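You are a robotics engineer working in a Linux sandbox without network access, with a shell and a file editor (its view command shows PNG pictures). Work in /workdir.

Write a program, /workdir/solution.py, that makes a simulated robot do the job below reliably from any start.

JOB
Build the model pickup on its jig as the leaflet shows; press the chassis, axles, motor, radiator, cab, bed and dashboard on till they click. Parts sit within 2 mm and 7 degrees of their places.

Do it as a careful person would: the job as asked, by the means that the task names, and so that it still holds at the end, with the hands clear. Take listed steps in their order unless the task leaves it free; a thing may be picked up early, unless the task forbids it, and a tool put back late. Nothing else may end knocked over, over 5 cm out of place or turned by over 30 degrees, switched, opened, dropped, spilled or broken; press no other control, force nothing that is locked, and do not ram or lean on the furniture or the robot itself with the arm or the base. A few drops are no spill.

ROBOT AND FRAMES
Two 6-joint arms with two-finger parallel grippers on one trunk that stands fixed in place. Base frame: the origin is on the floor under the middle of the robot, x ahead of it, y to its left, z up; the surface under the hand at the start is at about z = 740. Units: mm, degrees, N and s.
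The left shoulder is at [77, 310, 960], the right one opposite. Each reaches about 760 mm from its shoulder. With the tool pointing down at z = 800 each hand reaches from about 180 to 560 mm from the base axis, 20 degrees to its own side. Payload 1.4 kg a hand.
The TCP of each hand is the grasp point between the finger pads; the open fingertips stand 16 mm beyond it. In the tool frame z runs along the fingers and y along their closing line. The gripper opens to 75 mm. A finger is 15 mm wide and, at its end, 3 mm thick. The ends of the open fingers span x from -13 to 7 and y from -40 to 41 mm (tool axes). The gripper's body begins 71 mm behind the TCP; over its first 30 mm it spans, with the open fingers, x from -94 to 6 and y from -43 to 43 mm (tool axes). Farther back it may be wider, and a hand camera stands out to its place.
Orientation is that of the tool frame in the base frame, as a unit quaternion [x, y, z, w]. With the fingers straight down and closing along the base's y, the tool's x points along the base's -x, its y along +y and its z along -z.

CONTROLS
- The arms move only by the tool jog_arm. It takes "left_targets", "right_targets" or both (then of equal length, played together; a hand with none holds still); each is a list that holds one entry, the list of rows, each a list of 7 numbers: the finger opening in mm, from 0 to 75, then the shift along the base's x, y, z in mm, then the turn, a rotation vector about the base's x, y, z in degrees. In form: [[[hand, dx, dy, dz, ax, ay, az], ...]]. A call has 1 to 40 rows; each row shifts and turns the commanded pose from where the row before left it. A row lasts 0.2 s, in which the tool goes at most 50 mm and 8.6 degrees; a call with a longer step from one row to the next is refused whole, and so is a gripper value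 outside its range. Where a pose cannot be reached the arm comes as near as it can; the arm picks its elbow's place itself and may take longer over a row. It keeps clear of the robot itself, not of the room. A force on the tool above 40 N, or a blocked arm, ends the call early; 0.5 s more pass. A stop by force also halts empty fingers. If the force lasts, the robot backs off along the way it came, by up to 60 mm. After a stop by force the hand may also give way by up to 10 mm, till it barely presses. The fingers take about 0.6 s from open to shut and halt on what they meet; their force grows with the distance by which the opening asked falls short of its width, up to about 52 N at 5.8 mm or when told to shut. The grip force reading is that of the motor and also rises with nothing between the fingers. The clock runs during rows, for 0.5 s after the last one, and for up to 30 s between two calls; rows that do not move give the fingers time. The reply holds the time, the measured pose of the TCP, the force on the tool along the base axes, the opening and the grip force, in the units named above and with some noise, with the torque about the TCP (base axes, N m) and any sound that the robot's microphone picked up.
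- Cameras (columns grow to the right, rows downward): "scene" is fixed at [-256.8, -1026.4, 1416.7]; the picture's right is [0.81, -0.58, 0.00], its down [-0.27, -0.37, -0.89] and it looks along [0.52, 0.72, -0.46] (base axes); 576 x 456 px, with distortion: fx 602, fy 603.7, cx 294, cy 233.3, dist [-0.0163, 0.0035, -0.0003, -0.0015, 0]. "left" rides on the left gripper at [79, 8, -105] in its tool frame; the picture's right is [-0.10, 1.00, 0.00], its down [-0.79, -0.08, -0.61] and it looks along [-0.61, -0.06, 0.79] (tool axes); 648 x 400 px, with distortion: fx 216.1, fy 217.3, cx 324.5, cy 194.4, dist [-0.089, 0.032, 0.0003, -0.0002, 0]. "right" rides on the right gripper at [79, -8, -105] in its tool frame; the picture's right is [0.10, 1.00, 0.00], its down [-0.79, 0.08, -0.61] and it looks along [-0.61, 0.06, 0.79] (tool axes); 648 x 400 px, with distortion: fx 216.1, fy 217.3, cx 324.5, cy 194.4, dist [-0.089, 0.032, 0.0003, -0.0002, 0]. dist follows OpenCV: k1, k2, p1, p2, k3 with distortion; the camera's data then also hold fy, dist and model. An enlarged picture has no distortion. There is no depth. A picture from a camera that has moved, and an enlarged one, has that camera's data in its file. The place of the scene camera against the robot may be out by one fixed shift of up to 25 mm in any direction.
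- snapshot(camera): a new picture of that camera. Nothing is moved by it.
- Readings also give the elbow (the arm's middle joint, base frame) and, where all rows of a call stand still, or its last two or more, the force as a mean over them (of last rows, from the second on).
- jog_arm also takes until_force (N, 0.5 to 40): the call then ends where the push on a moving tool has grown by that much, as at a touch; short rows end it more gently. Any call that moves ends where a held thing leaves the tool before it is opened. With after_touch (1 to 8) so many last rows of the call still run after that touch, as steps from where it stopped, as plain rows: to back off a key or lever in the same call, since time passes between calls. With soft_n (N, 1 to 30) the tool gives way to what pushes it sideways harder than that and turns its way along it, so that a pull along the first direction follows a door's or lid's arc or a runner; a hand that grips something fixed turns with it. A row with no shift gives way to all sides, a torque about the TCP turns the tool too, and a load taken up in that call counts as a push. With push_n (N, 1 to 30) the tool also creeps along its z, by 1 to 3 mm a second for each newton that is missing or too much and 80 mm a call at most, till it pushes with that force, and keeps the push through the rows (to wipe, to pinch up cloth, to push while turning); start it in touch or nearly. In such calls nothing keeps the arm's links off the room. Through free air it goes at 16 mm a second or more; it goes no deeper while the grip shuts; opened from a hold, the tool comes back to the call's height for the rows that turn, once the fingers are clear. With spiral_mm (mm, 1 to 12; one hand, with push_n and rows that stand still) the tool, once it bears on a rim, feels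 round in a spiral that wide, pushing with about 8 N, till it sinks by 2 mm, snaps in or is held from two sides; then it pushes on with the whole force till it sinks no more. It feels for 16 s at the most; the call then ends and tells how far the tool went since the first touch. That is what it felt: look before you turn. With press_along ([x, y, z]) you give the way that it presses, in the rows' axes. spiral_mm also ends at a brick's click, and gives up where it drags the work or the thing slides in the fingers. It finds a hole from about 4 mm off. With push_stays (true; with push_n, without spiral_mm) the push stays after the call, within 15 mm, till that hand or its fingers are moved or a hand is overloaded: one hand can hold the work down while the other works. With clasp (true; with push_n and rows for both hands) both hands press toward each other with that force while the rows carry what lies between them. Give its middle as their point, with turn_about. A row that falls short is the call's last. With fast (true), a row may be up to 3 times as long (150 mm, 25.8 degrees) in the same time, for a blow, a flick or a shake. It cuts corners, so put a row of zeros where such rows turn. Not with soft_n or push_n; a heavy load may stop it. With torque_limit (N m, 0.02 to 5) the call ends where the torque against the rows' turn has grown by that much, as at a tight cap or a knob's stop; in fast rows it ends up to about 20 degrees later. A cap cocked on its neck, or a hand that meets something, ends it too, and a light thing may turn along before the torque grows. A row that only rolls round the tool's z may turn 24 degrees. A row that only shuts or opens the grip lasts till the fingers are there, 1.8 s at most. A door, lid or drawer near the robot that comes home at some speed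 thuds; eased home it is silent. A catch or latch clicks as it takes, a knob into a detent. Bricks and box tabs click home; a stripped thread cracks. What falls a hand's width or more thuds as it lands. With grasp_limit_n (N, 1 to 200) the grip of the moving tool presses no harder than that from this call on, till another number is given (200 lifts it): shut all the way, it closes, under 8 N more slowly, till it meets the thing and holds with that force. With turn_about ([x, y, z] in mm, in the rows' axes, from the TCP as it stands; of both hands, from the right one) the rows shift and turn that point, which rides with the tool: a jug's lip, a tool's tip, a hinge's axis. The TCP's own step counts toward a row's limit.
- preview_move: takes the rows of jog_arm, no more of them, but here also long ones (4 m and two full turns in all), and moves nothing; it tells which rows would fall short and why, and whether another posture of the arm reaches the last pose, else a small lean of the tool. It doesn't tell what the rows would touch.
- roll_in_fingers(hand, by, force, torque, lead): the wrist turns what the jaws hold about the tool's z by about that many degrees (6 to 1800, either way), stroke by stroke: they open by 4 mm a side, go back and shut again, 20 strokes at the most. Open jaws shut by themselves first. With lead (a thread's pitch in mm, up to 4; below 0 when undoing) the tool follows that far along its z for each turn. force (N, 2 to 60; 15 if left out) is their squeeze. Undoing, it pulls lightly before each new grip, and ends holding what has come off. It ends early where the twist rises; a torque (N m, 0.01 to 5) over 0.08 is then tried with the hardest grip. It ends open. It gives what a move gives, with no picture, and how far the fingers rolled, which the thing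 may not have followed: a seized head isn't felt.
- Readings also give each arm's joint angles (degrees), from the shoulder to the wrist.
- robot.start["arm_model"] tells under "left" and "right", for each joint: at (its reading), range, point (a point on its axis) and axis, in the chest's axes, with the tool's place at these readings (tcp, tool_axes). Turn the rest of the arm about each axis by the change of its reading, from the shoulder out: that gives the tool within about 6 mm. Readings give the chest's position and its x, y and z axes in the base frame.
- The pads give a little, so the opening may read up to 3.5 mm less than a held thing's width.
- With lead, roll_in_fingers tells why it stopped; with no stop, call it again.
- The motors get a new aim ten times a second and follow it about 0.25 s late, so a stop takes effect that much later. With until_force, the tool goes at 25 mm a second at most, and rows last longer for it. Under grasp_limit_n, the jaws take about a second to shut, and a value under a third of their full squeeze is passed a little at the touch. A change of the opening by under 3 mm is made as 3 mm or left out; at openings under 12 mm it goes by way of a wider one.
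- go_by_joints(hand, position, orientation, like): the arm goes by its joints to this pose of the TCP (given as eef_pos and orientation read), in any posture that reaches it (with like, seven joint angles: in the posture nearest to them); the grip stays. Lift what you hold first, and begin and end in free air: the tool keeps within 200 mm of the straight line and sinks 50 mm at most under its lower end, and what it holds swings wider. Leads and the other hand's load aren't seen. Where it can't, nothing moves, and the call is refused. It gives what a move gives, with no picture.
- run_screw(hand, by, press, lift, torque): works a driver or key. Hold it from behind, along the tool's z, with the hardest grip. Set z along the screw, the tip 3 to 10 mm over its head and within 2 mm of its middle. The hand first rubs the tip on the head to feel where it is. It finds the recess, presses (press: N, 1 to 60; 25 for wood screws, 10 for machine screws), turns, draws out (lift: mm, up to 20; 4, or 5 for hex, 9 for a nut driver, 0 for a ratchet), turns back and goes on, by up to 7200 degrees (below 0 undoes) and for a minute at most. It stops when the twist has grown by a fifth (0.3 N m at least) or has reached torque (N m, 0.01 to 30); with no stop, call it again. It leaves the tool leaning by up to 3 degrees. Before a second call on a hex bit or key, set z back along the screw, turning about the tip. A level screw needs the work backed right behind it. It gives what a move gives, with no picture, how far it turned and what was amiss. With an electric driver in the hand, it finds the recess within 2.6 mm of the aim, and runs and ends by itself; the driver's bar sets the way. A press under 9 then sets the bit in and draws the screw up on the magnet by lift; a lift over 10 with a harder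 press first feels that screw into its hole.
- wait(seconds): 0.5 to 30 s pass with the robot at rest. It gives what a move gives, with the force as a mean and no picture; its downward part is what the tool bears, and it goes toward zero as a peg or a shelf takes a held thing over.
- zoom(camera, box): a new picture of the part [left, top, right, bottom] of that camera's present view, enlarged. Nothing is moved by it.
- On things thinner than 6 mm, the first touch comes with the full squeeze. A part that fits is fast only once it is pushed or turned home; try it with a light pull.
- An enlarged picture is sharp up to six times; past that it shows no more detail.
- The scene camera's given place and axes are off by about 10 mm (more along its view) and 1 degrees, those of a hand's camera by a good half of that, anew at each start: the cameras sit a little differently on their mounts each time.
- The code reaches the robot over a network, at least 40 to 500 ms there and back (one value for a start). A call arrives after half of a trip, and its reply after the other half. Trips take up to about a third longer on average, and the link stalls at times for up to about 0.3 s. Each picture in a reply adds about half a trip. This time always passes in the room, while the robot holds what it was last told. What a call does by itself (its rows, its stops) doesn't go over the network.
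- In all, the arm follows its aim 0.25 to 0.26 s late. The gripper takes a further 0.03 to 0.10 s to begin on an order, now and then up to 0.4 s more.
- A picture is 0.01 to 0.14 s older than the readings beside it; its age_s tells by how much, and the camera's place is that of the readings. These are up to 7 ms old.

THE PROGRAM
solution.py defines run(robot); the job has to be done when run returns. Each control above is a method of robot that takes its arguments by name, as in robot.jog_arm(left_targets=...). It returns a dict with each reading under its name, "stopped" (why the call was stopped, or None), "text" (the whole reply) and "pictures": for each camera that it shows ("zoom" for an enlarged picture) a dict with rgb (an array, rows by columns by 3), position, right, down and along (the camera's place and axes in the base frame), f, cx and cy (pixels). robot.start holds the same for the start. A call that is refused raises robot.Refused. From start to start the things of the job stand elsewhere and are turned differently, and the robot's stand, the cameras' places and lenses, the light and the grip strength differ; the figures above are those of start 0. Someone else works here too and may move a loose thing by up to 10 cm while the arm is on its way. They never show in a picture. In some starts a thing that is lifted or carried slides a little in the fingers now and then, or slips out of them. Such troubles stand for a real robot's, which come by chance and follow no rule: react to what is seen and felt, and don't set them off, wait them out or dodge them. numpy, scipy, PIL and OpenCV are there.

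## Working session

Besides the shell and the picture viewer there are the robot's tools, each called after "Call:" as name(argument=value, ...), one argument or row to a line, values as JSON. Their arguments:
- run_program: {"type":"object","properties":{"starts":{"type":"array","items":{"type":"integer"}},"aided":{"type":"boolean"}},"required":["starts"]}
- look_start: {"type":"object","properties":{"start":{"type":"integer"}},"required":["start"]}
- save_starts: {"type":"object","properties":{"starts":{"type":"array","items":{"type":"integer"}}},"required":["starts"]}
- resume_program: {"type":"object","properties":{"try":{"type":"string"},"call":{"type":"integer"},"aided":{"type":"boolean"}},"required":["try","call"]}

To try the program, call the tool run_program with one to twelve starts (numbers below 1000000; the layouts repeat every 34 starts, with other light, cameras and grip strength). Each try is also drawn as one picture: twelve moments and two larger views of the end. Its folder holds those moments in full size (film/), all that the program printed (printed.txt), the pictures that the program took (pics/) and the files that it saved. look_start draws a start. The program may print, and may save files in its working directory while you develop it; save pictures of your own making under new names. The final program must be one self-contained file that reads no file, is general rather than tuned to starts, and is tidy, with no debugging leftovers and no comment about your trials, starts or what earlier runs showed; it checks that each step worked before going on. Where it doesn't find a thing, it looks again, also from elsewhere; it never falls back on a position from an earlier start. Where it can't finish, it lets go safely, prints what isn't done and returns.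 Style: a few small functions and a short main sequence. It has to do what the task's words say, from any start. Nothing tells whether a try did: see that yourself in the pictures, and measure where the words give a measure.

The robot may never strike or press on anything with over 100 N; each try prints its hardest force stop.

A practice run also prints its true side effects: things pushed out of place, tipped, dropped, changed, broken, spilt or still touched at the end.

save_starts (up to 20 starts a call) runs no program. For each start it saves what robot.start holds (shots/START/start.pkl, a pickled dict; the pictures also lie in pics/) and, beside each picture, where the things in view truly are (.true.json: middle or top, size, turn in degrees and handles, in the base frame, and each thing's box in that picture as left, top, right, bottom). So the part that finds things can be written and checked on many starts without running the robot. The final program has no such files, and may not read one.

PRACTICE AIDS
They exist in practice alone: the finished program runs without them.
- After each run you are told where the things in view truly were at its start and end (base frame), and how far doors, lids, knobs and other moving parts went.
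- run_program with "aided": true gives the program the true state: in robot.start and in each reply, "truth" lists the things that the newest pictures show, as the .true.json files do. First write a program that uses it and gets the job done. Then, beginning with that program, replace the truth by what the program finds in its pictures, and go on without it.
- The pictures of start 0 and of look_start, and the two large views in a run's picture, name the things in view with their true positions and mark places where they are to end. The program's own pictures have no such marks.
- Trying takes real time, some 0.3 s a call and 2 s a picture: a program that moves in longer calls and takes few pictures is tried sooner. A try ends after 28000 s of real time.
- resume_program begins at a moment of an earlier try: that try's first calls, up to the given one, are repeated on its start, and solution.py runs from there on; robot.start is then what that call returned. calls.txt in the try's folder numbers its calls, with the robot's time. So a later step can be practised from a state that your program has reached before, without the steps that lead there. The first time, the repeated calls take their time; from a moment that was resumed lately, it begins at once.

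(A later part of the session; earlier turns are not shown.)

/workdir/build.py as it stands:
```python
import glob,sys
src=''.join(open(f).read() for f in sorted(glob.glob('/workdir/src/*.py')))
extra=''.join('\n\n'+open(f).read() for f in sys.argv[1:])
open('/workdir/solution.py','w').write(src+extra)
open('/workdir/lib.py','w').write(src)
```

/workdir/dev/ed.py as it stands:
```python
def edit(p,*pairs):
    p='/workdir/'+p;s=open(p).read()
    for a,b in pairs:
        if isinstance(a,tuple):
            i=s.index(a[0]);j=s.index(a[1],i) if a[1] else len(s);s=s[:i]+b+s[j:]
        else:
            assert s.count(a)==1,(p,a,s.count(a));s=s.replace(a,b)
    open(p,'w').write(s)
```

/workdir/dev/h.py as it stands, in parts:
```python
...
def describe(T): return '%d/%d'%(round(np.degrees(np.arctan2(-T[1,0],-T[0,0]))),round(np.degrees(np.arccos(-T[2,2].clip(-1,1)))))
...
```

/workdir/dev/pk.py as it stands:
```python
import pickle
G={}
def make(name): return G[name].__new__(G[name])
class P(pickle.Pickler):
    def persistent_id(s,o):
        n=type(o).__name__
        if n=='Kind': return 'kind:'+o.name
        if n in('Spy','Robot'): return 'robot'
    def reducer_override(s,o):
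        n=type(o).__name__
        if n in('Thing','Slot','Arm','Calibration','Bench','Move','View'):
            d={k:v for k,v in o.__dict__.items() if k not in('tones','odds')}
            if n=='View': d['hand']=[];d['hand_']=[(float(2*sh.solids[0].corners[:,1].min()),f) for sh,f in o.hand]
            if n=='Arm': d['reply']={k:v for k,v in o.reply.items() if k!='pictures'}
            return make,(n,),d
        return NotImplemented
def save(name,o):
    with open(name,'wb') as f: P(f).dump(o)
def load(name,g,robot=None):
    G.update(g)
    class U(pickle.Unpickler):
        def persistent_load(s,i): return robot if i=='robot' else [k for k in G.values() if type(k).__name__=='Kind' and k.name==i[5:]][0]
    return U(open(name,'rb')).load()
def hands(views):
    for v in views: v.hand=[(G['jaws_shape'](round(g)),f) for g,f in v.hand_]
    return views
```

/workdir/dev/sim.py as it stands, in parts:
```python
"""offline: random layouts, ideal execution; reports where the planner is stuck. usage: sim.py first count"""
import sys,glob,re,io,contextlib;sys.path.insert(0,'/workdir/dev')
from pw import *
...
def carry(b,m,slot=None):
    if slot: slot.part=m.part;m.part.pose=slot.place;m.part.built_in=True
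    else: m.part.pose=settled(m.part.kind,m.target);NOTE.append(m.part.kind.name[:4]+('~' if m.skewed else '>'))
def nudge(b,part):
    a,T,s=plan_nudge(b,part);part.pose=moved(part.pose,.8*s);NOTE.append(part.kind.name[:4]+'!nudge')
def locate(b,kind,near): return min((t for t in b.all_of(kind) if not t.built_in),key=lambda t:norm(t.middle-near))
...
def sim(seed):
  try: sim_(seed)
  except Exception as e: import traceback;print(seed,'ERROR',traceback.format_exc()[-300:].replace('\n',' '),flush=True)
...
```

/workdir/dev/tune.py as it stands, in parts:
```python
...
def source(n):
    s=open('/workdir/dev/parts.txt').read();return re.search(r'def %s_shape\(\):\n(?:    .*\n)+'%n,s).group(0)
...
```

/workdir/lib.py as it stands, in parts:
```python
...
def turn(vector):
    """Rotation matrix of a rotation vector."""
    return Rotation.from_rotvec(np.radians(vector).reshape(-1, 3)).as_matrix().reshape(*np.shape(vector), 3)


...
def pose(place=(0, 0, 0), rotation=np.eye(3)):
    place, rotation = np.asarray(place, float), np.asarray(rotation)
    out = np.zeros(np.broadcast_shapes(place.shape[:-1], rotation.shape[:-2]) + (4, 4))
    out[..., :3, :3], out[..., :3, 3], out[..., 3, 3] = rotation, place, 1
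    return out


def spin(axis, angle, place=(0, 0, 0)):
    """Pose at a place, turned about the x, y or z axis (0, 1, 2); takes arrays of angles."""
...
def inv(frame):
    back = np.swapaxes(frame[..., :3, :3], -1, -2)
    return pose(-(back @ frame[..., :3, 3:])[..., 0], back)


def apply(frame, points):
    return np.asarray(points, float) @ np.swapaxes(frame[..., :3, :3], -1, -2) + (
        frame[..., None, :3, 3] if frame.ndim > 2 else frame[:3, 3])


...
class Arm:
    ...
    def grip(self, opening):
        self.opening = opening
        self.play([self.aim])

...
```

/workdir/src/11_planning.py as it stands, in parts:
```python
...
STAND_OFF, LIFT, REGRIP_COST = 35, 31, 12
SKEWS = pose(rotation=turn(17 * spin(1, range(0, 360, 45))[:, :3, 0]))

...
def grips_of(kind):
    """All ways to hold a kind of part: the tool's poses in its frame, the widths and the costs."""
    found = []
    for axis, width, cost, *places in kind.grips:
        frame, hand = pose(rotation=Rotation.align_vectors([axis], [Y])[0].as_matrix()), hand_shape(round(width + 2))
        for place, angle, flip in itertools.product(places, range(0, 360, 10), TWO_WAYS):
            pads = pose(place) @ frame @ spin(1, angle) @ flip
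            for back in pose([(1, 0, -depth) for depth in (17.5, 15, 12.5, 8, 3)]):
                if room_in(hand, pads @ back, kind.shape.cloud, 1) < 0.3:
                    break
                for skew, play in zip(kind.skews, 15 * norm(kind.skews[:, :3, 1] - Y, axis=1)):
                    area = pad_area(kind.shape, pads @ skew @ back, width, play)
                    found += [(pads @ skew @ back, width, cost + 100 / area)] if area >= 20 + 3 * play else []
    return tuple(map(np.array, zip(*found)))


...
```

```bash
cd /workdir && cat src/02_views.py src/09_finding.py
```

```text
# ---------------------------------------------------------------- pictures and the mat's grid

MAT_DEPTH, MAT_HALF_WIDTH, MAT_THICKNESS, MAT_HEIGHT, GRID, TABLE_RIM = 540, 360, 6, 746, 20, 28


class View:
    """A picture with its lens and the camera's pose in the world."""

    def __init__(self, picture, camera):
        self.rgb, self.camera = picture["rgb"], camera
        self.focal = np.array([picture["f"], picture.get("fy", picture["f"])])
        self.centre = np.array([picture["cx"], picture["cy"]])
        self.dist = np.array(picture.get("dist", np.zeros(5)), float)
        self.size = np.array(self.rgb.shape[1::-1])
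        self.sure, self.hand, self.mat = False, [], None

    @property
    def lens(self):
        return np.array([[self.focal[0], 0, self.centre[0]], [0, self.focal[1], self.centre[1]], [0, 0, 1]])

    def straightened(self):
        """The view without the lens's distortion, with a mask of what the hand leaves to be seen."""
        view = View({"rgb": cv2.undistort(self.rgb, self.lens, self.dist), "f": self.focal[0], "fy": self.focal[1],
                     "cx": self.centre[0], "cy": self.centre[1]}, self.camera)
        view.mat, view.shown = self.mat, np.ones(self.rgb.shape[:2], np.uint8)
        for shape, frame in self.hand:
            for solid in shape.solids:
                corners = apply(frame, solid.corners)
                if (apply(inv(self.camera), corners)[:, 2] > 5).all():
                    cv2.fillConvexPoly(view.shown, cv2.convexHull(view.pixels(corners).astype(np.int32)), 0)
        return view

    def pixels(self, points):
        """Where world points lie in the picture."""
        local = (points - self.camera[:3, 3]) @ self.camera[:3, :3]
        flat = local[..., :2] / np.maximum(local[..., 2:], 1e-3)
        if self.dist.any():
            k1, k2, p1, p2, k3 = self.dist
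            x, y = flat[..., 0], flat[..., 1]
            r = np.minimum(x * x + y * y, 6)
            flat = flat * (1 + r * (k1 + r * (k2 + r * k3)))[..., None] + np.stack(
                [2 * p1 * x * y + p2 * (r + 2 * x * x), p1 * (r + 2 * y * y) + 2 * p2 * x * y], -1)
        return flat * self.focal + self.centre

    def rays(self, pixels):
        """Directions of pixels in the camera's axes."""
        flat = cv2.undistortPointsIter(np.array(pixels, float).reshape(-1, 1, 2), self.lens, self.dist, None, None,
                                       (cv2.TERM_CRITERIA_COUNT, 12, 0))[:, 0]
        return np.c_[flat, np.ones(len(flat))]

    def inside(self, pixels, border=1):
        return ((pixels >= border) & (pixels <= self.size - 1 - border)).all(-1)


def sample(image, pixels):
    """The image's values at pixels given as an array of rows by columns by 2."""
    return cv2.remap(image, pixels.astype(np.float32), None, cv2.INTER_LINEAR, borderMode=cv2.BORDER_REPLICATE)


def hues(rgb, mat):
    """The logarithms of red / green, blue / green and green, each less that of the mat's colour."""
    red, green, blue = np.moveaxis(np.log(rgb.astype(np.float32) + 4) - mat, -1, 0)
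    return red - green, blue - green, green


def mat_colour(rgb, otherwise):
    """The logarithm of the mat's colour in a picture of any colour cast, if enough of it shows."""
    red, blue, _ = hues(cv2.GaussianBlur(rgb, (0, 0), 1.0), 0)
    purple = rgb[(red + blue > 0.2) & (abs(red - blue) < 0.8) & (blue > 0.12)]
    return np.median(np.log(purple.astype(np.float32) + 4), 0) if len(purple) > 5000 else otherwise


def is_purple(view):
    red, blue, _ = hues(cv2.GaussianBlur(view.rgb, (0, 0), 1.0), view.mat)
    return (blue > -0.21) & (red > -0.19) & (blue - red > -0.24)


def grid_points(view):
    """Points on the thin bright lines of the mat, strongest first, and the lines' directions."""
    grey = np.log(cv2.GaussianBlur(view.rgb.astype(np.float32) @ np.float32([0.35, 0.5, 0.15]), (0, 0), 1.1) + 10)
    gx, gy = cv2.Sobel(grey, -1, 1, 0, ksize=1) / 2, cv2.Sobel(grey, -1, 0, 1, ksize=1) / 2
    xx, yy = cv2.Sobel(grey, -1, 2, 0, ksize=1), cv2.Sobel(grey, -1, 0, 2, ksize=1)
    xy = cv2.Sobel(gx, -1, 0, 1, ksize=1) / 2
    ridge = np.maximum(np.hypot((xx - yy) / 2, xy) - (xx + yy) / 2, 0)
    on_mat = cv2.erode(is_purple(view).astype(np.uint8), np.ones((5, 5), np.uint8)) > 0
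    y, x = np.nonzero(on_mat & (ridge > 0.004))
    angle = np.arctan2(*(cv2.GaussianBlur(-m * ridge, (0, 0), 1.5)[y, x] for m in (2 * xy, xx - yy))) / 2
    across = np.c_[np.cos(angle), np.sin(angle)]
    offset = across * ((gx[y, x] * across[:, 0] + gy[y, x] * across[:, 1]) / ridge[y, x])[:, None]
    keep = np.flatnonzero(abs(offset).max(1, initial=0) < 0.55)
    keep = keep[np.argsort(-ridge[y, x][keep])[:4000]]
    return (np.c_[x, y] + offset)[keep], across[keep, ::-1] * [-1, 1]


def on_mat_plane(camera, rays):
    ways = rays @ camera[:3, :3].T
    depth = -camera[2, 3] / np.minimum(ways[:, 2], -1e-3)
    return camera[:3, 3] + ways * depth[:, None], ways, depth


def lines_of_patch(points, axis, middle):
    """For a small patch of roughly placed grid points: the line of each, and whether it lies on it."""
    warps = np.outer(np.exp(1j * np.radians(np.arange(-8, 9, 2))), np.arange(0.86, 1.15, 0.035)).ravel()
    warped = ((points[:, :2] - middle[:2]) @ [1, 1j])[:, None] * warps
    cells = np.zeros(len(points))
    for k, values in enumerate((warped.real, warped.imag)):
        values = values[axis == k] / GRID
        phases = np.exp(2j * np.pi * values).mean(0)
        best = abs(phases).argmax()
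        cells[axis == k] = values[:, best] - np.angle(phases[best]) / (2 * np.pi) + np.round(middle[k] / GRID)
    return np.round(cells) * GRID, abs(cells - np.round(cells)) < 0.15


def grow_grid_fit(view, rays, axis, lines, used, doubt):
    """Fits the camera's pose to a patch of the grid, then to ever more of it."""
    camera, rows = view.camera, np.arange(len(rays))
    prior = 30 * np.diag(1 / np.r_[30, 30, doubt[0], [doubt[1]] * 3] ** 2)
    width, spread = 2.0, None
    for round_ in range(14):
        points, ways, depth = on_mat_plane(camera, rays)
        slope = np.eye(3)[axis]
        slope[:, 2] = -ways[rows, axis] / ways[:, 2]
        jacobian = np.c_[slope, np.radians(np.cross(points - camera[:3, 3], slope))]
        noise = 0.5 * depth / view.focal[0] * norm(slope, axis=1)
        if round_ > 1:
            lines = np.round(points[rows, axis] / GRID) * GRID
            unsure = 6 * np.sqrt(((jacobian @ spread) * jacobian).sum(1))
            used, width = unsure < 3, np.hypot(unsure, 1.5 * noise)
        error = points[rows, axis] - lines
        weight = used / (noise * (1 + (error / width) ** 2)) ** 2
        spread = np.linalg.inv(jacobian.T @ (jacobian * weight[:, None]) + prior)
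        camera = moved(camera, -spread @ (jacobian.T @ (weight * error) + prior @ step_to(view.camera, camera)))
    return np.mean(abs(error) < np.minimum(2 * noise + 0.3, 2)), camera, 9 * spread


def camera_from_grid(view, doubt):
    """The camera's pose (up to whole cells) and its covariance, or None if too little grid shows."""
    pixels, along = grid_points(view)
    if len(pixels) < 200:
        return None
    rays = view.rays(pixels)
    points, ways, depth = on_mat_plane(view.camera, rays)
    run = abs(on_mat_plane(view.camera, view.rays(pixels + along))[0] - points)[:, :2]
    keep = (run.min(1) < 0.4 * run.max(1)) & (depth < 600) & (unit(ways)[:, 2] < -0.3)
    rays, points, axis = rays[keep], points[keep], run[keep].argmin(1)
    if len(rays) < 150:
        return None
    near = norm(points - view.camera[:3, 3], axis=1) ** -3
    best = (0.0, None, None)
    for middle in points[np.random.default_rng(0).choice(len(points), 8, p=near / near.sum())]:
        patch = norm(points - middle, axis=1) < 50
        if np.bincount(axis[patch], minlength=2).min() >= 30 and best[0] < 0.8:
            lines, used = np.zeros(len(rays)), patch.copy()
            lines[patch], used[patch] = lines_of_patch(points[patch], axis[patch], middle)
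            best = max(best, grow_grid_fit(view, rays, axis, lines, used, doubt), key=lambda fit: fit[0])
    if best[0] < 0.6:
        return None
    camera = best[1]
    camera[:2, 3] -= np.round((camera[:2, 3] - view.camera[:2, 3]) / GRID) * GRID
    return camera, best[2]


def cells_off(view):
    """By how many mm (whole cells) the mat's outline lies off its place in this view, or None. Wood's colour
    speaks only against the mat's near half, as the far one is hidden by what stands on it."""
    reach = 14
    xs = np.arange(-reach * GRID, MAT_DEPTH + reach * GRID, GRID) + GRID / 2
    ys = np.arange(-MAT_HALF_WIDTH - reach * GRID, MAT_HALF_WIDTH + reach * GRID, GRID) + GRID / 2
    pixels = view.pixels(np.stack(np.meshgrid(xs, ys, 0.0, indexing="ij"), -1)[:, :, 0])
    red, blue, green = hues(sample(view.rgb, pixels), view.mat)
    purple = sample(is_purple(view).astype(np.float32), pixels) > 0.5
    wood = (red - blue > 0.4) & (blue < -0.44) & (green > -0.55)
    whole, near = np.ones((2, MAT_DEPTH // GRID, 2 * MAT_HALF_WIDTH // GRID), np.float32)
    near[len(near) // 2:] = 0
    score = sum(cv2.matchTemplate(np.float32(votes * view.inside(pixels)), outline, cv2.TM_CCORR)
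                for votes, outline in ((purple, whole), (-1 * wood, near)))
    second, first = np.sort(score.ravel())[-2:]
    return (np.array(np.unravel_index(score.argmax(), score.shape)) - reach) * GRID if first - second > 2.5 else None


# ---------------------------------------------------------------- finding things

# Mean and spread of log(red / green), log(blue / green) and log(green), each against the mat's.
PAINTS = np.array([(-0.11, -0.37, -0.7, 0.05, 0.10, 0.55), (-0.11, -0.40, 0.7, 0.05, 0.07, 0.30), (-0.09, -0.33, 0.2, 0.06, 0.16, 0.60),
                   (-0.12, -0.36, 0.4, 0.05, 0.09, 0.55), (1.00, -0.45, -0.7, 0.45, 0.28, 0.70), (0.12, -1.40, 0.0, 0.13, 0.45, 0.80),
                   (0.15, -0.85, 0.1, 0.09, 0.17, 0.65), (0.02, -0.65, 0.2, 0.10, 0.14, 0.80), (-0.5, -0.08, 0.2, 0.15, 0.11, 0.60),
                   (-0.23, -0.30, 0.1, 0.08, 0.13, 0.45)], np.float32)
MAT_TONES = np.array([(0, 0, 0, 0.035, 0.07, 0.25), (0.02, 0.06, -0.5, 0.04, 0.08, 0.3)], np.float32)
LIT_TABLE, ANY_TABLE = np.array([(-0.02, -0.62, 0.6, 0.05, 0.09, 0.3), (-0.02, -0.68, 0.6, 0.09, 0.08, 0.6)], np.float32)
EDGE_WAYS = np.r_[spin(2, np.arange(8) * 22.5)[:, :3, 0], [Z]]
CELL, LEVEL = 2, 3
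RIMS = (-X, 0, 0), (Y, MAT_HALF_WIDTH, 0), (-Y, MAT_HALF_WIDTH, 0), (-X, TABLE_RIM, -MAT_THICKNESS)


def paint_odds(view, ways, pixels=..., paints=PAINTS, table=LIT_TABLE):
    """For pixels that look along these ways, and each paint: how much more they look like that paint than like
    the bare bench (0 to 255); last, how much they look like the bare bench."""
    behind = view.camera[:3, 3] - ways * (view.camera[2, 3] / np.minimum(ways[..., 2:], -1e-3))
    seen = hues(cv2.GaussianBlur(view.rgb, (0, 0), 0.7)[pixels], view.mat)
    *paints, lit, shaded, wood = (np.exp(-0.5 * sum(((hue - mean) / spread) ** 2 for hue, mean, spread in zip(seen, row, row[3:])))
                                  for row in (*paints, *MAT_TONES, table))
    bare = 3 * ((lit + shaded) * on_mat(behind, 4) + wood * ~on_mat(behind, -4))
    return 255 * np.stack([paint / (paint + bare * (k != WOOD) + 0.05) for k, paint in enumerate(paints)] + [bare / (bare + 0.1)], -1)


def edges_in(view):
    """For each pixel of a straightened view: its ray, how clear an edge it lies on (0 to 1), and the direction across that."""
    rows, columns = np.indices(view.size[::-1], np.float32)
    rays = unit(np.dstack([(np.dstack([columns, rows]) - view.centre) / view.focal, 1 + 0 * rows])).astype(np.float32)
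    dx, dy = (cv2.Sobel(tones(view), -1, *order, scale=1 / 8) for order in ((1, 0), (0, 1)))
    xx, yy, xy = ((a * b).sum(2) for a, b in ((dx, dx), (dy, dy), (dx, dy)))
    strength = np.sqrt(xx + yy)
    strength = np.maximum(strength - 0.6 * cv2.blur(strength, (9, 9)) - 0.015, 0)
    return rays, strength / (strength + 0.04), np.arctan2(2 * xy, xx - yy) / 2


def clues(view):
    """The paints' odds and the strength of edges along each of the edge ways, as planes of a picture, all
    weighed by how well the pixels see the bench; last, that weight."""
    rays, strength, angle = edges_in(view)
    down = -rays @ view.camera[2, :3].astype(np.float32)
    weight = np.clip((down - 0.4) / 0.35, 0, 1) * down * np.float32(view.focal[0] / view.camera[2, 3])
    weight *= cv2.erode(view.shown, np.ones((7, 7)))
    across = unit(np.cross(rays, np.dstack([-np.sin(angle), np.cos(angle), 0 * angle])))
    ways = (EDGE_WAYS @ view.camera[:3, :3]).T.astype(np.float32)
    match = np.maximum(1 - (across @ ways) ** 2 / (0.16 * (1.02 - (rays @ ways) ** 2)), 0)
    width = 2 * round(1.2 * view.focal[0] / view.camera[2, 3]) + 1
    edges = cv2.dilate(match * 255 * strength[..., None], cv2.getStructuringElement(cv2.MORPH_ELLIPSE, (width, width)))
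    return np.dstack([paint_odds(view, rays @ view.camera[:3, :3].T), edges, 1 + 0 * down]) * weight[..., None]


class Space:
    """What the views show, on average, in each cell of the space just over a part of the bench."""

    def __init__(self, views, low, high):
        self.low, size = np.array(low, float), tuple(np.subtract(high, low).astype(int) // CELL)
        self.places = np.dstack(np.meshgrid(*(start + CELL * np.arange(count) for start, count in zip(low, size))))
        heights = np.arange(-MAT_THICKNESS, 49, LEVEL)
        sums = np.zeros((len(heights), size[1], size[0], len(PAINTS) + len(EDGE_WAYS) + 2), np.float32)
        for view in map(View.straightened, views):
            planes, lens = clues(view), view.lens @ inv(view.camera)[:3]
            for total, z in zip(sums, heights):
                warp = lens @ np.array([[CELL, 0, low[0]], [0, CELL, low[1]], [0, 0, z], [0, 0, 1]])
                total += cv2.warpPerspective(planes, warp, size, flags=cv2.INTER_LINEAR | cv2.WARP_INVERSE_MAP)
        means = np.moveaxis(np.array([(total[..., :-1] / (total[..., -1:] + 0.1)).astype(np.uint8) for total in sums]), -1, 1)
        self.ground, steps = ground(self.places), MAT_THICKNESS // LEVEL
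        self.cells = np.ascontiguousarray(np.where(self.ground == 0, means[steps:], means[:-steps]))
        self.seen = (sums[steps, ..., -1] > 0.3) & (self.places[..., 0] > -TABLE_RIM - 12)

    def beside(self, things, margin):
        """The cells that lie by a margin outside of the things' footprints."""
        covered = np.zeros(self.seen.shape, np.uint8)
        for thing in things:
            cv2.fillConvexPoly(covered, np.rint((thing.footprint - self.low) / CELL).astype(np.int32), 1)
        return cv2.distanceTransform(1 - covered, cv2.DIST_L2, 3) > margin / CELL

    def unexplained(self, things):
        """The cells in or near which there is something other than the things."""
        bare = cv2.erode(self.cells[1:5, len(PAINTS)].min(0), np.ones((3, 3))) > 150
        return self.seen & ~bare & self.beside(things, 4)

    def match(self, marks, yaws, cells):
        """The mean of the planes at the marks (x, y, z, plane), turned by the yaws and set at the cells."""
        turns, which = np.unique(yaws, return_inverse=True)
        dx, dy, level = np.moveaxis(np.rint(apply(spin(2, turns), marks[:, :3]) / (CELL, CELL, LEVEL)), -1, 0)
        first = len(PAINTS) + 1
        planes = np.where((marks[:, 3] >= first) & (marks[:, 3] < first + 8),
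                          first + np.rint(marks[:, 3] - first + turns[:, None] / 22.5) % 8, marks[:, 3])
        offsets = (np.stack([level, planes, dy, dx], -1) @ self.cells.strides).astype(np.int32)
        total = np.zeros(np.broadcast_shapes(which.shape, cells.shape), np.int16)
        for offset in offsets.T:
            total += self.cells.take(offset[which] + cells, mode="clip")
        return total / np.float32(255 * len(marks))

    def scores(self, kind, rest, wanted):
        """For the wanted cells, how well a kind of thing in one of its rests fits there, and at which yaw."""
        frame, marks = kind.rests[rest][0], pattern(kind, rest)
        alike = np.sum((frame @ kind.turns)[:, 2, :3] @ frame[2, :3] > 0.99)
        yaws = np.linspace(0, 360 / alike, int(np.clip(1.6 * kind.shape.radius, 36, 120) / alike) + 2)[:-1, None]
        cells = np.flatnonzero(wanted).astype(np.int32)[None]
        for every, keep in ((12, 40000), (4, 6000), (1, 6000)):
            on_edges, on_skin, beside = (self.match(some[every // 2::every], yaws, cells) for some in marks)
            score = (on_edges + 0.5 * (on_skin - beside)).ravel()
            best = np.argpartition(-score, min(keep, len(score) - 1))[:keep]
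            yaws, cells = (np.broadcast_to(values, on_edges.shape).ravel()[best] for values in (yaws, cells))
        order = np.argsort(score[best])
        found = np.zeros((2, wanted.size))
        found[:, cells[order]] = score[best][order], yaws[order]
        return found.reshape(2, *wanted.shape)

    def guesses(self, kind, wanted, count):
        """The most likely poses of a kind of thing with its middle over the wanted cells."""
        width = 2 * int(kind.shape.radius / CELL / 2) + 1
        wanted = wanted & (cv2.dilate(self.cells[1:8, main_paint(kind)].max(0), np.ones((width, width))) > 60)
        found = []
        for rest, (frame, _) in enumerate(kind.rests if wanted.any() else ()):
            score, yaw = self.scores(kind, rest, wanted)
            found += [(score[at] + 0.03 * (rest == 0), spin(2, yaw[at], (*self.places[at], self.ground[at])) @ frame)
                      for at in map(tuple, np.argwhere((score > 0.25) & (score >= cv2.dilate(score, np.ones((9, 9))))))]
        return sorted(found, key=lambda guess: -guess[0])[:count]


def spread_out(rows, weights, count):
    """So many of the rows, drawn evenly by their weights."""
    sums = np.cumsum(weights, dtype=float)
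    return rows[np.searchsorted(sums, (np.arange(count) + 0.5) / count * sums[-1])]


@lru_cache(None)
def pattern(kind, rest):
    """Marks (x, y, z, plane) for a thing at rest as seen from above: on its edges, on its skin, and beside it."""
    shape, frame = kind.shape, kind.rests[rest][0]
    ways = np.r_[[Z], (spin(2, np.arange(15, 360, 60)) @ spin(1, 30))[:, :3, 2]]
    eyes = apply(inv(frame), 1000 * ways)
    edges = np.vstack([shape.seen_edges(eye) for eye in eyes])
    along, places = edges[:, 4:7] @ frame[:3, :3].T, apply(frame, edges[:, :3])
    upright = abs(along[:, 2]) > 0.85
    way = np.where(upright, 8, np.degrees(np.arctan2(along[:, 1], along[:, 0])) / 22.5 % 8 * 0.999)
    weights = edges[:, 3] * np.where(upright, 0.5, abs(along[:, 2]) < 0.45) * (places[:, 2] < 48)
    on_edges = spread_out(np.c_[places, len(PAINTS) + 1 + way], weights, 80)
    skins = [shape.seen_paint(eye, frame[2, :3], 3) for eye in eyes]
    weights = np.concatenate([skin[:, 3:6] @ unit(eye) for skin, eye in zip(skins, eyes)]).clip(0)
    skin = np.vstack(skins)
    places = apply(frame, skin[:, :3])
    on_skin = spread_out(np.c_[places, skin[:, 7]], weights * (places[:, 2] < 48), 50)
    beside = np.repeat(on_edges[:, :3], 8, 0) + 5 * np.tile(spin(2, np.arange(0, 360, 45))[:, :3, 0], (len(on_edges), 1))
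    covered = np.mean([shape.hides(apply(inv(frame), beside - 100 * way), eye) for way, eye in zip(ways, eyes)], 0)
    paint = np.bincount(on_skin[:, 3].astype(int)).argmax()
    return on_edges, on_skin, spread_out(np.c_[beside, np.full(len(beside), paint)], (covered < 0.3) * (1 - covered), 40)


def main_paint(kind):
    return np.bincount(pattern(kind, 0)[1][:, 3].astype(int)).argmax()


def best_views(views, points, count):
    """The views that together show the points best: sharply, wholly and from different sides."""
    middle = points.mean(0)
    ways = np.array([view.camera[:3, 3] - middle for view in views]).reshape(-1, 3)
    worth = np.array([view.focal[0] * view.inside(view.pixels(points)).mean() ** 3 for view in views]) / norm(ways, axis=1)
    worth = np.sqrt(worth) * np.clip(unit(ways)[:, 2] - 0.2, 0.01, 0.5)
    checked, chosen = np.zeros(len(views), bool), []
    while len(chosen) < count and worth.max(initial=0) > 0.02:
        k = worth.argmax()
        if checked[k]:
            chosen.append(views[k])
            worth *= 1 - np.exp(12 * (unit(ways) @ unit(ways[k]) - 1))
        else:
            worth[k] *= in_sight(views[k], points, ()).mean() ** 3
            checked[k] = True
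    return chosen


def paint_support(shape, frame, views, around):
    """How well the pictures' colours agree with those of the shape, from 0 to 1."""
    total = np.array([0, 1e-6])
    for view in views:
        eye = apply(inv(frame), view.camera[:3, 3])
        skin = shape.seen_paint(eye, frame[2, :3], len(shape.skin) // 400 + 1)
        skin = skin[in_sight(view, apply(frame, skin[:, :3]), around)]
        points, weight = apply(frame, skin[:, :3]), (skin[:, 3:6] * unit(eye - skin[:, :3])).sum(1)
        odds = paint_odds(view, points - view.camera[:3, 3], tuple(np.rint(view.pixels(points)).astype(int).T[::-1]))
        total += weight @ odds[np.arange(len(skin)), skin[:, 7].astype(int)] / 255, weight.sum()
    return total[0] / total[1]


def askew(kind, frame):
    """Whether a pose is none in which a kind of thing lies flat on the bench."""
    step = step_to(settled(kind, frame), frame)
    return max(step[2], norm(step[3:])) > 5


def distinct(kind, frames):
    """The poses without those that are much like an earlier one."""
    found = []
    for frame in frames:
        if all(norm(step_to(other @ kind.turns, frame) * np.repeat([1, 0.3], 3), axis=1).min() > 4 for other in found):
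            found.append(frame)
    return found


def ways_to_lie(kind, frame):
    """A pose, and the same tipped over the mat's rim or the table's edge if it is near them; each with its doubt."""
    shape, found = kind.shape, []
    if askew(kind, frame):
        return [(frame, doubt(1.5, 1.5, 1.5, *[100 / shape.radius] * 3))]
    middle, corners = apply(frame, shape.middle), apply(frame, shape.outline)
    for outward, rim, height in RIMS:
        beyond = corners @ outward - rim
        if beyond.min() < 4 and middle @ outward - rim > -6:
            for tilt in (0, 11, 22):
                tipped = stepped(shape, frame, np.r_[0, 0, 0, tilt * np.cross(Z, outward)])
                lowest = (apply(tipped, shape.outline)[:, 2].min() + MAT_THICKNESS) if tilt and not height else 0
                found.append((moved(tipped, -lowest * Z), doubt(2.5, 2.5, 2.5, 5, 5, 6)))
    loose = np.clip(shape.radius / 25, 1.5, 6)
    spread = doubt(loose, loose, 2 if kind is WHEEL else 0.6, *np.minimum((1, 1, 5), np.array((50, 50, 200)) / shape.radius))
    return found or [(frame, spread)]


def examine(kind, guess, views, around, count=4):
    """The thing that fits the views best near a guess, with the quality of its fit."""
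    shape, fits = kind.shape, []
    points = Thing(kind, guess).samples
    views = best_views(views, points[points[:, 2] < 120], count)
    for start, spread in ways_to_lie(kind, guess) if views else ():
        frame, _, support = fit(shape, start, views, spread, around)
        fits.append(Thing(kind, frame, np.nan_to_num(support) + 0.3 * (paint_support(shape, frame, views, around) - 0.6)))
    return max(fits, key=lambda thing: thing.quality, default=Thing(kind, guess))


def clash(first, second):
    """Whether two things cannot both be there."""
    (low, high), (other_low, other_high) = first.heights, second.heights
    if {first.kind, second.kind} == {WHEEL, RACK} or low > other_high or other_low > high:
        return False
    shared = cv2.intersectConvexConvex(first.footprint, second.footprint)[0]
    return shared > 0.25 * min(cv2.contourArea(first.footprint), cv2.contourArea(second.footprint))


def choose(candidates, missing):
    """The candidates that together explain the pictures best, with no more of a kind than are missing."""
    candidates = [thing for thing in candidates if thing.quality > FAIR]
    if not candidates:
        return []
    rows = [[thing.kind is kind for thing in candidates] for kind in missing]
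    rows += [[thing in pair for thing in candidates] for pair in itertools.combinations(candidates, 2) if clash(*pair)]
    most = [*missing.values(), *[1] * (len(rows) - len(missing))]
    gains = np.array([thing.evidence for thing in candidates])
    taken = milp(-gains, integrality=1, bounds=(0, 1), constraints=(np.array(rows, float), 0, most)).x
    return [thing for thing, share in zip(candidates, taken) if share > 0.5]


def find_things(space, views, missing, known):
    """Finds things, so many of each kind as are missing, beside those that are known. Gives them, and as
    suspects the other candidates for which there is room, best first."""
    candidates, found = [], []
    for spare in (2, 5, 8):
        there = known + found
        for kind, count in missing.items():
            wanted = space.unexplained([thing for thing in there if (thing.kind, kind) != (RACK, WHEEL)]) if kind.grips else space.seen
            for _, guess in space.guesses(kind, wanted, count + spare):
                candidate = examine(kind, guess, views, [(thing.kind.shape, thing.pose) for thing in there])
                if not any(clash(candidate, thing) for thing in known):
                    candidates.append(candidate)
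        found = choose(candidates, missing)
        if sum(thing.quality > GOOD for thing in found) == sum(missing.values()):
            break
    suspects = []
    for candidate in sorted(candidates, key=lambda thing: -thing.quality):
        rivals = found + [suspect for suspect in suspects if suspect.kind is candidate.kind]
        if candidate.quality > 0.28 and not any(clash(candidate, thing) for thing in rivals):
            suspects.append(candidate)
    return found, suspects
```

```bash
sleep 570; cat /tmp/sim1.txt /tmp/sim2.txt | wc -l; grep -h "STUCK\|LONG\|ERROR\|nudge" /tmp/sim1.txt /tmp/sim2.txt | cut -c1-250
```

```text
28
207 051_start82 68s wind> moto> | axle> dash!nudge dash>
304 059_start30 35s | axle!nudge axle~ axle>
309 051_start82 52s moto> | radi> radi> dash!nudge
```

```bash
sleep 570; cat /tmp/sim1.txt /tmp/sim2.txt | wc -l; grep -h "STUCK\|LONG\|ERROR\|nudge" /tmp/sim1.txt /tmp/sim2.txt | cut -c1-250; grep -c "~" /tmp/sim1.txt /tmp/sim2.txt
```

```text
44
207 051_start82 68s wind> moto> | axle> dash!nudge dash>
224 051_start82 37s axle> | dash!nudge bump>
229 052_start23 70s | axle!nudge axle!nudge axle~
304 059_start30 35s | axle!nudge axle~ axle>
309 051_start82 52s moto> | radi> radi> dash!nudge
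/tmp/sim1.txt:5
/tmp/sim2.txt:1
```

```bash
cd /workdir; pgrep -fc dev/sim.py; cat /tmp/sim1.txt /tmp/sim2.txt | wc -l; grep -h "STUCK\|LONG\|ERROR\|nudge" /tmp/sim1.txt /tmp/sim2.txt | cut -c1-250; cat dev/arg.json; tail -3 solution.py | cut -c1-100
```

```text
0
56
207 051_start82 68s wind> moto> | axle> dash!nudge dash>
224 051_start82 37s axle> | dash!nudge bump>
229 052_start23 70s | axle!nudge axle!nudge axle~
304 059_start30 35s | axle!nudge axle~ axle>
309 051_start82 52s moto> | radi> radi> dash!nudge
{"bad":6}
def _(old,a,goal,*x,**k):
    way=unit(step_to(a.tool,goal)[:3]);old(a,goal,*x,**k);d=step_to(goal,a.tool)[:3];o=step_to(a.aim
    LOG('      straight',caller(),'across %.1f along %.1f (plain %.1f %.1f)'%(norm(np.cross(d,way)),
```

```bash
cd /workdir && export OMP_NUM_THREADS=1 OPENBLAS_NUM_THREADS=1 && cat > /tmp/e.py <<'E'
import sys;sys.path.insert(0,'/workdir/dev')
from ed import edit
edit('src/11_planning.py',
('''SKEWS = pose(rotation=turn(17 * spin(1, range(0, 360, 45))[:, :3, 0]))''','''SKEWS = pose(rotation=turn(np.vstack([angle * spin(1, range(0, 360, 45))[:, :3, 0] for angle in (17, 30)])))'''),
('''width, cost + 100 / area)] if area >= 20 + 3 * play''','''width, cost + play + 100 / area)] if area >= 20 + 3 * play'''))
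edit('dev/sim.py',("('~' if m.skewed else '>'))","('~%s%s%s'%(m.source[:2,3].round(),describe(m.source@m.grip),(m.grip[:3,1]*10).round(1)) if m.skewed else '>'))"),
("NOTE.append(part.kind.name[:4]+'!nudge')","NOTE.append(part.kind.name[:4]+'!nudge%s%s%s'%(apply(inv(a.calibration.base),part.middle)[:2].round(),(part.pose[:2,1]*10).round(),s[:2].round()))"))
E
python /tmp/e.py && python build.py dev/h.py && ((for s in 229 14 207; do python dev/sim.py $s 1; done) > /tmp/sim1.txt 2>&1 &) ; for s in 304 224 309; do python dev/sim.py $s 1; done | cut -c1-250; sleep 30; cat /tmp/sim1.txt | cut -c1-250
```

```text
304 059_start30 28s | axle~[286. -22.]78/33[ 8.7 -4.8 -1.3]
224 051_start82 54s axle> | dash!nudge[220. -56.][9. 4.][ 38. -32.] bump>
309 051_start82 60s moto> | radi> radi> dash!nudge[216. -89.][ 8. -6.][25. 43.]
229 052_start23 82s | axle!nudge[623. -57.][  3. -10.][-9. 49.] axle!nudge[616. -17.][  3. -10.][-9. 49.] axle~[284. 123.]-58/40[9.6 2.9 0.3]
14 059_start29 52s wind> | axle!nudge[623. -78.][ 2. 10.][  9. -49.] axle~[291.  62.]66/31[ 9.6 -2.8 -0.8]
```

```bash
cd /workdir && python build.py dev/h.py && python -m py_compile solution.py && tar czf backup/$(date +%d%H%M).tgz src dev/*.py; df -h /workdir | tail -1
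```

```text
/dev/vda        252G   39G   43G  48% /
```

Call:
run_program(
  starts=[32,33,54,57,59,60],
)

```text
start 32: the program ran to its end; ended at 2358 s after 1774 calls; force stops 0; side effects: none; picture: runs/062_start32/film.png
truly, at the start (base frame, mm): chrome truck bumper middle [229.0, 331.0, 750.0], turned 178.0 degrees; whitewall wheel middle [384.0, 361.0, 773.0], turned -90.0 degrees; whitewall wheel middle [430.0, 361.0, 773.0], turned -90.0 degrees; chrome truck bumper middle [296.0, 330.0, 754.0], turned -90.0 degrees; whitewall wheel middle [476.0, 361.0, 773.0], turned -90.0 degrees; whitewall wheel middle [522.0, 361.0, 773.0], turned -90.0 degrees; tan bucket seat middle [447.0, -138.0, 763.0], turned 83.0 degrees; tan bucket seat middle [543.0, -12.0, 763.0], turned 175.0 degrees; chrome windshield middle [403.0, -127.0, 761.0], turned 30.0 degrees; chrome roll bar middle [595.0, -237.0, 769.0], turned -10.0 degrees; white fuel tank middle [382.0, -229.0, 760.0], turned -7.0 degrees; black chassis middle [323.0, 60.0, 754.0], turned -90.0 degrees; gray axle middle [546.0, 199.0, 751.0], turned 174.0 degrees; gray axle middle [620.0, 303.0, 751.0], turned 83.0 degrees; yellow truck motor middle [340.0, 237.0, 765.0], turned -51.0 degrees; chrome radiator shell middle [268.0, 11.0, 753.0], turned 30.0 degrees
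truly, at the end (base frame, mm): chrome truck bumper middle [453.0, -59.0, 796.0], turned 90.0 degrees; whitewall wheel middle [411.0, -28.0, 793.0], turned -90.0 degrees; whitewall wheel middle [410.0, 158.0, 793.0], turned -90.0 degrees; chrome truck bumper middle [453.0, 179.0, 796.0], turned -90.0 degrees; whitewall wheel middle [495.0, 158.0, 793.0], turned -90.0 degrees; whitewall wheel middle [496.0, -28.0, 793.0], turned -90.0 degrees; tan bucket seat middle [467.0, 31.0, 815.0], turned -90.0 degrees; tan bucket seat middle [440.0, 31.0, 815.0], turned -90.0 degrees; chrome windshield middle [453.0, 71.0, 842.0], turned 90.0 degrees; chrome roll bar middle [453.0, -1.0, 828.0], turned 90.0 degrees; white fuel tank middle [453.0, -30.0, 818.0], turned 90.0 degrees; black chassis middle [453.0, 60.0, 786.0], turned -90.0 degrees; gray axle middle [453.0, 158.0, 793.0], turned 90.0 degrees; gray axle middle [453.0, -28.0, 793.0], turned 90.0 degrees; yellow truck motor middle [453.0, 107.0, 807.0], turned -90.0 degrees; chrome radiator shell middle [453.0, 141.0, 809.0], turned -90.0 degrees
The pickup is built.

start 33: the program ran to its end; ended at 2893 s after 2167 calls; force stops 0; side effects: none; picture: runs/062_start33/film.png
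truly, at the start (base frame, mm): chrome truck bumper middle [456.0, 265.0, 754.0], turned -75.0 degrees; whitewall wheel middle [434.0, 211.0, 773.0], turned -90.0 degrees; whitewall wheel middle [480.0, 211.0, 773.0], turned -90.0 degrees; chrome truck bumper middle [577.0, 116.0, 754.0], turned 89.0 degrees; whitewall wheel middle [526.0, 211.0, 773.0], turned -90.0 degrees; whitewall wheel middle [572.0, 211.0, 773.0], turned -90.0 degrees; tan bucket seat middle [422.0, -272.0, 763.0], turned -137.0 degrees; tan bucket seat middle [563.0, -178.0, 763.0], turned 93.0 degrees; chrome windshield middle [361.0, -327.0, 761.0], turned 83.0 degrees; chrome roll bar middle [329.0, -444.0, 769.0], turned 61.0 degrees; white fuel tank middle [526.0, -433.0, 760.0], turned -161.0 degrees; black chassis middle [351.0, -90.0, 754.0], turned 58.0 degrees; gray axle middle [543.0, 85.0, 751.0], turned -90.0 degrees; gray axle middle [559.0, 42.0, 751.0], turned 99.0 degrees; yellow truck motor middle [458.0, 142.0, 765.0], turned 110.0 degrees; chrome radiator shell middle [322.0, 128.0, 753.0], turned 111.0 degrees
truly, at the end (base frame, mm): chrome truck bumper middle [503.0, -208.0, 796.0], turned 90.0 degrees; whitewall wheel middle [461.0, -178.0, 793.0], turned -90.0 degrees; whitewall wheel middle [461.0, 8.0, 793.0], turned -90.0 degrees; chrome truck bumper middle [503.0, 29.0, 796.0], turned -90.0 degrees; whitewall wheel middle [546.0, 8.0, 793.0], turned -91.0 degrees; whitewall wheel middle [545.0, -178.0, 793.0], turned 90.0 degrees; tan bucket seat middle [489.0, -119.0, 815.0], turned -92.0 degrees; tan bucket seat middle [516.0, -119.0, 815.0], turned -90.0 degrees; chrome windshield middle [503.0, -79.0, 842.0], turned 90.0 degrees; chrome roll bar middle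 [504.0, -151.0, 828.0], turned -91.0 degrees; white fuel tank middle [503.0, -180.0, 818.0], turned -90.0 degrees; black chassis middle [503.0, -90.0, 786.0], turned -90.0 degrees; gray axle middle [503.0, 8.0, 793.0], turned -90.0 degrees; gray axle middle [503.0, -178.0, 793.0], turned -90.0 degrees; yellow truck motor middle [503.0, -43.0, 807.0], turned -90.0 degrees; chrome radiator shell middle [503.0, -9.0, 809.0], turned -91.0 degrees
tank: it is no longer where it was
The pickup is built.

start 54: the program ran to its end; ended at 2517 s after 1846 calls; force stops 0; side effects: none; picture: runs/062_start54/film.png
truly, at the start (base frame, mm): chrome truck bumper middle [354.0, 292.0, 754.0], turned 118.0 degrees; whitewall wheel middle [484.0, 261.0, 773.0], turned -90.0 degrees; whitewall wheel middle [530.0, 261.0, 773.0], turned -90.0 degrees; chrome truck bumper middle [396.0, 230.0, 754.0], turned -90.0 degrees; whitewall wheel middle [576.0, 261.0, 773.0], turned -90.0 degrees; whitewall wheel middle [622.0, 261.0, 773.0], turned -90.0 degrees; tan bucket seat middle [485.0, -198.0, 763.0], turned -75.0 degrees; tan bucket seat middle [621.0, 52.0, 763.0], turned 49.0 degrees; chrome windshield middle [348.0, -125.0, 761.0], turned -90.0 degrees; chrome roll bar middle [674.0, -366.0, 769.0], turned 72.0 degrees; white fuel tank middle [512.0, -411.0, 758.0], turned -7.0 degrees; black chassis middle [423.0, -40.0, 754.0], turned -90.0 degrees; gray axle middle [593.0, 135.0, 751.0], turned -90.0 degrees; gray axle middle [502.0, 200.0, 751.0], turned -91.0 degrees; yellow truck motor middle [502.0, 150.0, 765.0], turned -159.0 degrees; chrome radiator shell middle [326.0, 219.0, 750.0], turned 157.0 degrees
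truly, at the end (base frame, mm): chrome truck bumper middle [553.0, -159.0, 796.0], turned 90.0 degrees; whitewall wheel middle [510.0, -128.0, 793.0], turned -90.0 degrees; whitewall wheel middle [511.0, 58.0, 793.0], turned -90.0 degrees; chrome truck bumper middle [554.0, 79.0, 796.0], turned -90.0 degrees; whitewall wheel middle [597.0, 58.0, 793.0], turned -89.0 degrees; whitewall wheel middle [595.0, -128.0, 793.0], turned -90.0 degrees; tan bucket seat middle [540.0, -68.0, 815.0], turned -90.0 degrees; tan bucket seat middle [567.0, -69.0, 815.0], turned -90.0 degrees; chrome windshield middle [554.0, -29.0, 842.0], turned 90.0 degrees; chrome roll bar middle [553.0, -101.0, 828.0], turned 90.0 degrees; white fuel tank middle [553.0, -130.0, 818.0], turned 89.0 degrees; black chassis middle [553.0, -40.0, 786.0], turned -90.0 degrees; gray axle middle [554.0, 58.0, 793.0], turned -90.0 degrees; gray axle middle [553.0, -128.0, 793.0], turned -90.0 degrees; yellow truck motor middle [554.0, 7.0, 807.0], turned -90.0 degrees; chrome radiator shell middle [554.0, 41.0, 809.0], turned -90.0 degrees
bed: the arm has no free way
The pickup is built.

start 57: the program ran to its end; ended at 2662 s after 1983 calls; force stops 0; side effects: none; picture: runs/062_start57/film.png
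truly, at the start (base frame, mm): chrome truck bumper middle [344.0, 224.0, 753.0], turned 60.0 degrees; whitewall wheel middle [484.0, 161.0, 773.0], turned -90.0 degrees; whitewall wheel middle [530.0, 161.0, 773.0], turned -90.0 degrees; chrome truck bumper middle [345.0, 113.0, 754.0], turned 176.0 degrees; whitewall wheel middle [576.0, 161.0, 773.0], turned -90.0 degrees; whitewall wheel middle [622.0, 161.0, 773.0], turned -90.0 degrees; tan bucket seat middle [355.0, -400.0, 763.0], turned -18.0 degrees; tan bucket seat middle [545.0, -374.0, 763.0], turned -90.0 degrees; chrome windshield middle [345.0, -223.0, 761.0], turned 65.0 degrees; chrome roll bar middle [353.0, -442.0, 769.0], turned 82.0 degrees; white fuel tank middle [345.0, -507.0, 758.0], turned 127.0 degrees; black chassis middle [374.0, -69.0, 754.0], turned -104.0 degrees; gray axle middle [476.0, -39.0, 751.0], turned 180.0 degrees; gray axle middle [593.0, 87.0, 751.0], turned -90.0 degrees; yellow truck motor middle [541.0, 32.0, 765.0], turned -2.0 degrees; chrome radiator shell middle [629.0, -116.0, 753.0], turned 77.0 degrees
truly, at the end (base frame, mm): chrome truck bumper middle [553.0, -259.0, 796.0], turned 90.0 degrees; whitewall wheel middle [511.0, -228.0, 793.0], turned -90.0 degrees; whitewall wheel middle [511.0, -42.0, 793.0], turned -90.0 degrees; chrome truck bumper middle [553.0, -21.0, 796.0], turned -90.0 degrees; whitewall wheel middle [595.0, -42.0, 793.0], turned -90.0 degrees; whitewall wheel middle [595.0, -228.0, 793.0], turned 90.0 degrees; tan bucket seat middle [566.0, -169.0, 815.0], turned -90.0 degrees; tan bucket seat middle [540.0, -169.0, 815.0], turned -90.0 degrees; chrome windshield middle [553.0, -129.0, 842.0], turned -90.0 degrees; chrome roll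 bar middle [552.0, -201.0, 828.0], turned 90.0 degrees; white fuel tank middle [553.0, -230.0, 818.0], turned 90.0 degrees; black chassis middle [553.0, -140.0, 786.0], turned -90.0 degrees; gray axle middle [553.0, -42.0, 793.0], turned 90.0 degrees; gray axle middle [553.0, -228.0, 793.0], turned 90.0 degrees; yellow truck motor middle [553.0, -93.0, 807.0], turned -89.0 degrees; chrome radiator shell middle [553.0, -59.0, 809.0], turned -90.0 degrees
radiator: it has not stayed as it was set down
bumper: it is not in its place
The pickup is built.

start 59: the program ran to its end; ended at 3430 s after 1998 calls; force stops 0; side effects: none; picture: runs/062_start59/film.png
truly, at the start (base frame, mm): chrome truck bumper middle [327.0, 245.0, 751.0], turned -17.0 degrees; whitewall wheel middle [484.0, 261.0, 773.0], turned -90.0 degrees; whitewall wheel middle [530.0, 261.0, 773.0], turned -90.0 degrees; chrome truck bumper middle [396.0, 230.0, 754.0], turned -90.0 degrees; whitewall wheel middle [576.0, 261.0, 773.0], turned -90.0 degrees; whitewall wheel middle [622.0, 261.0, 773.0], turned -90.0 degrees; tan bucket seat middle [613.0, -170.0, 763.0], turned 62.0 degrees; tan bucket seat middle [436.0, -290.0, 763.0], turned 136.0 degrees; chrome windshield middle [358.0, -133.0, 761.0], turned 141.0 degrees; chrome roll bar middle [382.0, -344.0, 769.0], turned -124.0 degrees; white fuel tank middle [523.0, -399.0, 760.0], turned -113.0 degrees; black chassis middle [423.0, -40.0, 754.0], turned -90.0 degrees; gray axle middle [623.0, -61.0, 751.0], turned -19.0 degrees; gray axle middle [623.0, 192.0, 751.0], turned -88.0 degrees; yellow truck motor middle [572.0, 130.0, 765.0], turned 171.0 degrees; chrome radiator shell middle [358.0,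 167.0, 753.0], turned -56.0 degrees
truly, at the end (base frame, mm): chrome truck bumper middle [554.0, -159.0, 796.0], turned 90.0 degrees; whitewall wheel middle [512.0, -128.0, 793.0], turned -90.0 degrees; whitewall wheel middle [511.0, 57.0, 793.0], turned -90.0 degrees; chrome truck bumper middle [553.0, 78.0, 796.0], turned -90.0 degrees; whitewall wheel middle [596.0, 58.0, 793.0], turned -19.0 degrees; whitewall wheel middle [596.0, -129.0, 793.0], turned -90.0 degrees; tan bucket seat middle [540.0, -69.0, 815.0], turned -91.0 degrees; chrome windshield middle [554.0, -29.0, 842.0], turned 90.0 degrees; chrome roll bar middle [553.0, -101.0, 828.0], turned 90.0 degrees; white fuel tank middle [554.0, -131.0, 818.0], turned -90.0 degrees; black chassis middle [554.0, -40.0, 786.0], turned -90.0 degrees; gray axle middle [553.0, 58.0, 793.0], turned -90.0 degrees; gray axle middle [554.0, -128.0, 793.0], turned 90.0 degrees; yellow truck motor middle [553.0, 7.0, 807.0], turned -89.0 degrees; chrome radiator shell middle [553.0, 41.0, 809.0], turned -91.0 degrees; red truck cab middle [554.0, -53.0, 805.0], turned -90.0 degrees
The pickup is built.

start 60: the program ran to its end; ended at 2831 s after 1628 calls; force stops 0; side effects: none; picture: runs/062_start60/film.png
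truly, at the start (base frame, mm): chrome truck bumper middle [275.0, 22.0, 750.0], turned 8.0 degrees; whitewall wheel middle [434.0, 261.0, 773.0], turned -90.0 degrees; whitewall wheel middle [480.0, 261.0, 773.0], turned -90.0 degrees; chrome truck bumper middle [297.0, 141.0, 754.0], turned -174.0 degrees; whitewall wheel middle [526.0, 261.0, 773.0], turned -90.0 degrees; whitewall wheel middle [572.0, 261.0, 773.0], turned -90.0 degrees; tan bucket seat middle [411.0, -283.0, 763.0], turned -112.0 degrees; tan bucket seat middle [427.0, -21.0, 763.0], turned -175.0 degrees; chrome windshield middle [305.0, -235.0, 761.0], turned 128.0 degrees; chrome roll bar middle [442.0, -377.0, 769.0], turned -154.0 degrees; white fuel tank middle [363.0, -392.0, 760.0], turned -15.0 degrees; black chassis middle [373.0, -40.0, 754.0], turned -90.0 degrees; gray axle middle [351.0, 221.0, 751.0], turned 11.0 degrees; gray axle middle [596.0, -1.0, 751.0], turned -2.0 degrees; yellow truck motor middle [445.0, 127.0, 765.0], turned 70.0 degrees; chrome radiator shell middle [318.0, 60.0, 753.0], turned 170.0 degrees
truly, at the end (base frame, mm): chrome truck bumper middle [503.0, -158.0, 796.0], turned 89.0 degrees; whitewall wheel middle [461.0, -128.0, 793.0], turned -90.0 degrees; whitewall wheel middle [460.0, 58.0, 793.0], turned -89.0 degrees; chrome truck bumper middle [504.0, 78.0, 796.0], turned -90.0 degrees; whitewall wheel middle [546.0, 58.0, 793.0], turned -90.0 degrees; whitewall wheel middle [546.0, -128.0, 793.0], turned -90.0 degrees; tan bucket seat middle [517.0, -69.0, 815.0], turned -90.0 degrees; tan bucket seat middle [490.0, -68.0, 815.0], turned -90.0 degrees; chrome windshield middle [504.0, -29.0, 842.0], turned 90.0 degrees; chrome roll bar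 middle [504.0, -101.0, 828.0], turned -90.0 degrees; white fuel tank middle [503.0, -130.0, 818.0], turned -90.0 degrees; black chassis middle [503.0, -40.0, 786.0], turned -90.0 degrees; gray axle middle [503.0, -128.0, 793.0], turned -90.0 degrees; gray axle middle [504.0, 58.0, 793.0], turned 90.0 degrees; yellow truck motor middle [504.0, 7.0, 807.0], turned -90.0 degrees; chrome radiator shell middle [504.0, 41.0, 809.0], turned -89.0 degrees
axle: it is no longer where it was
The pickup is built.
```

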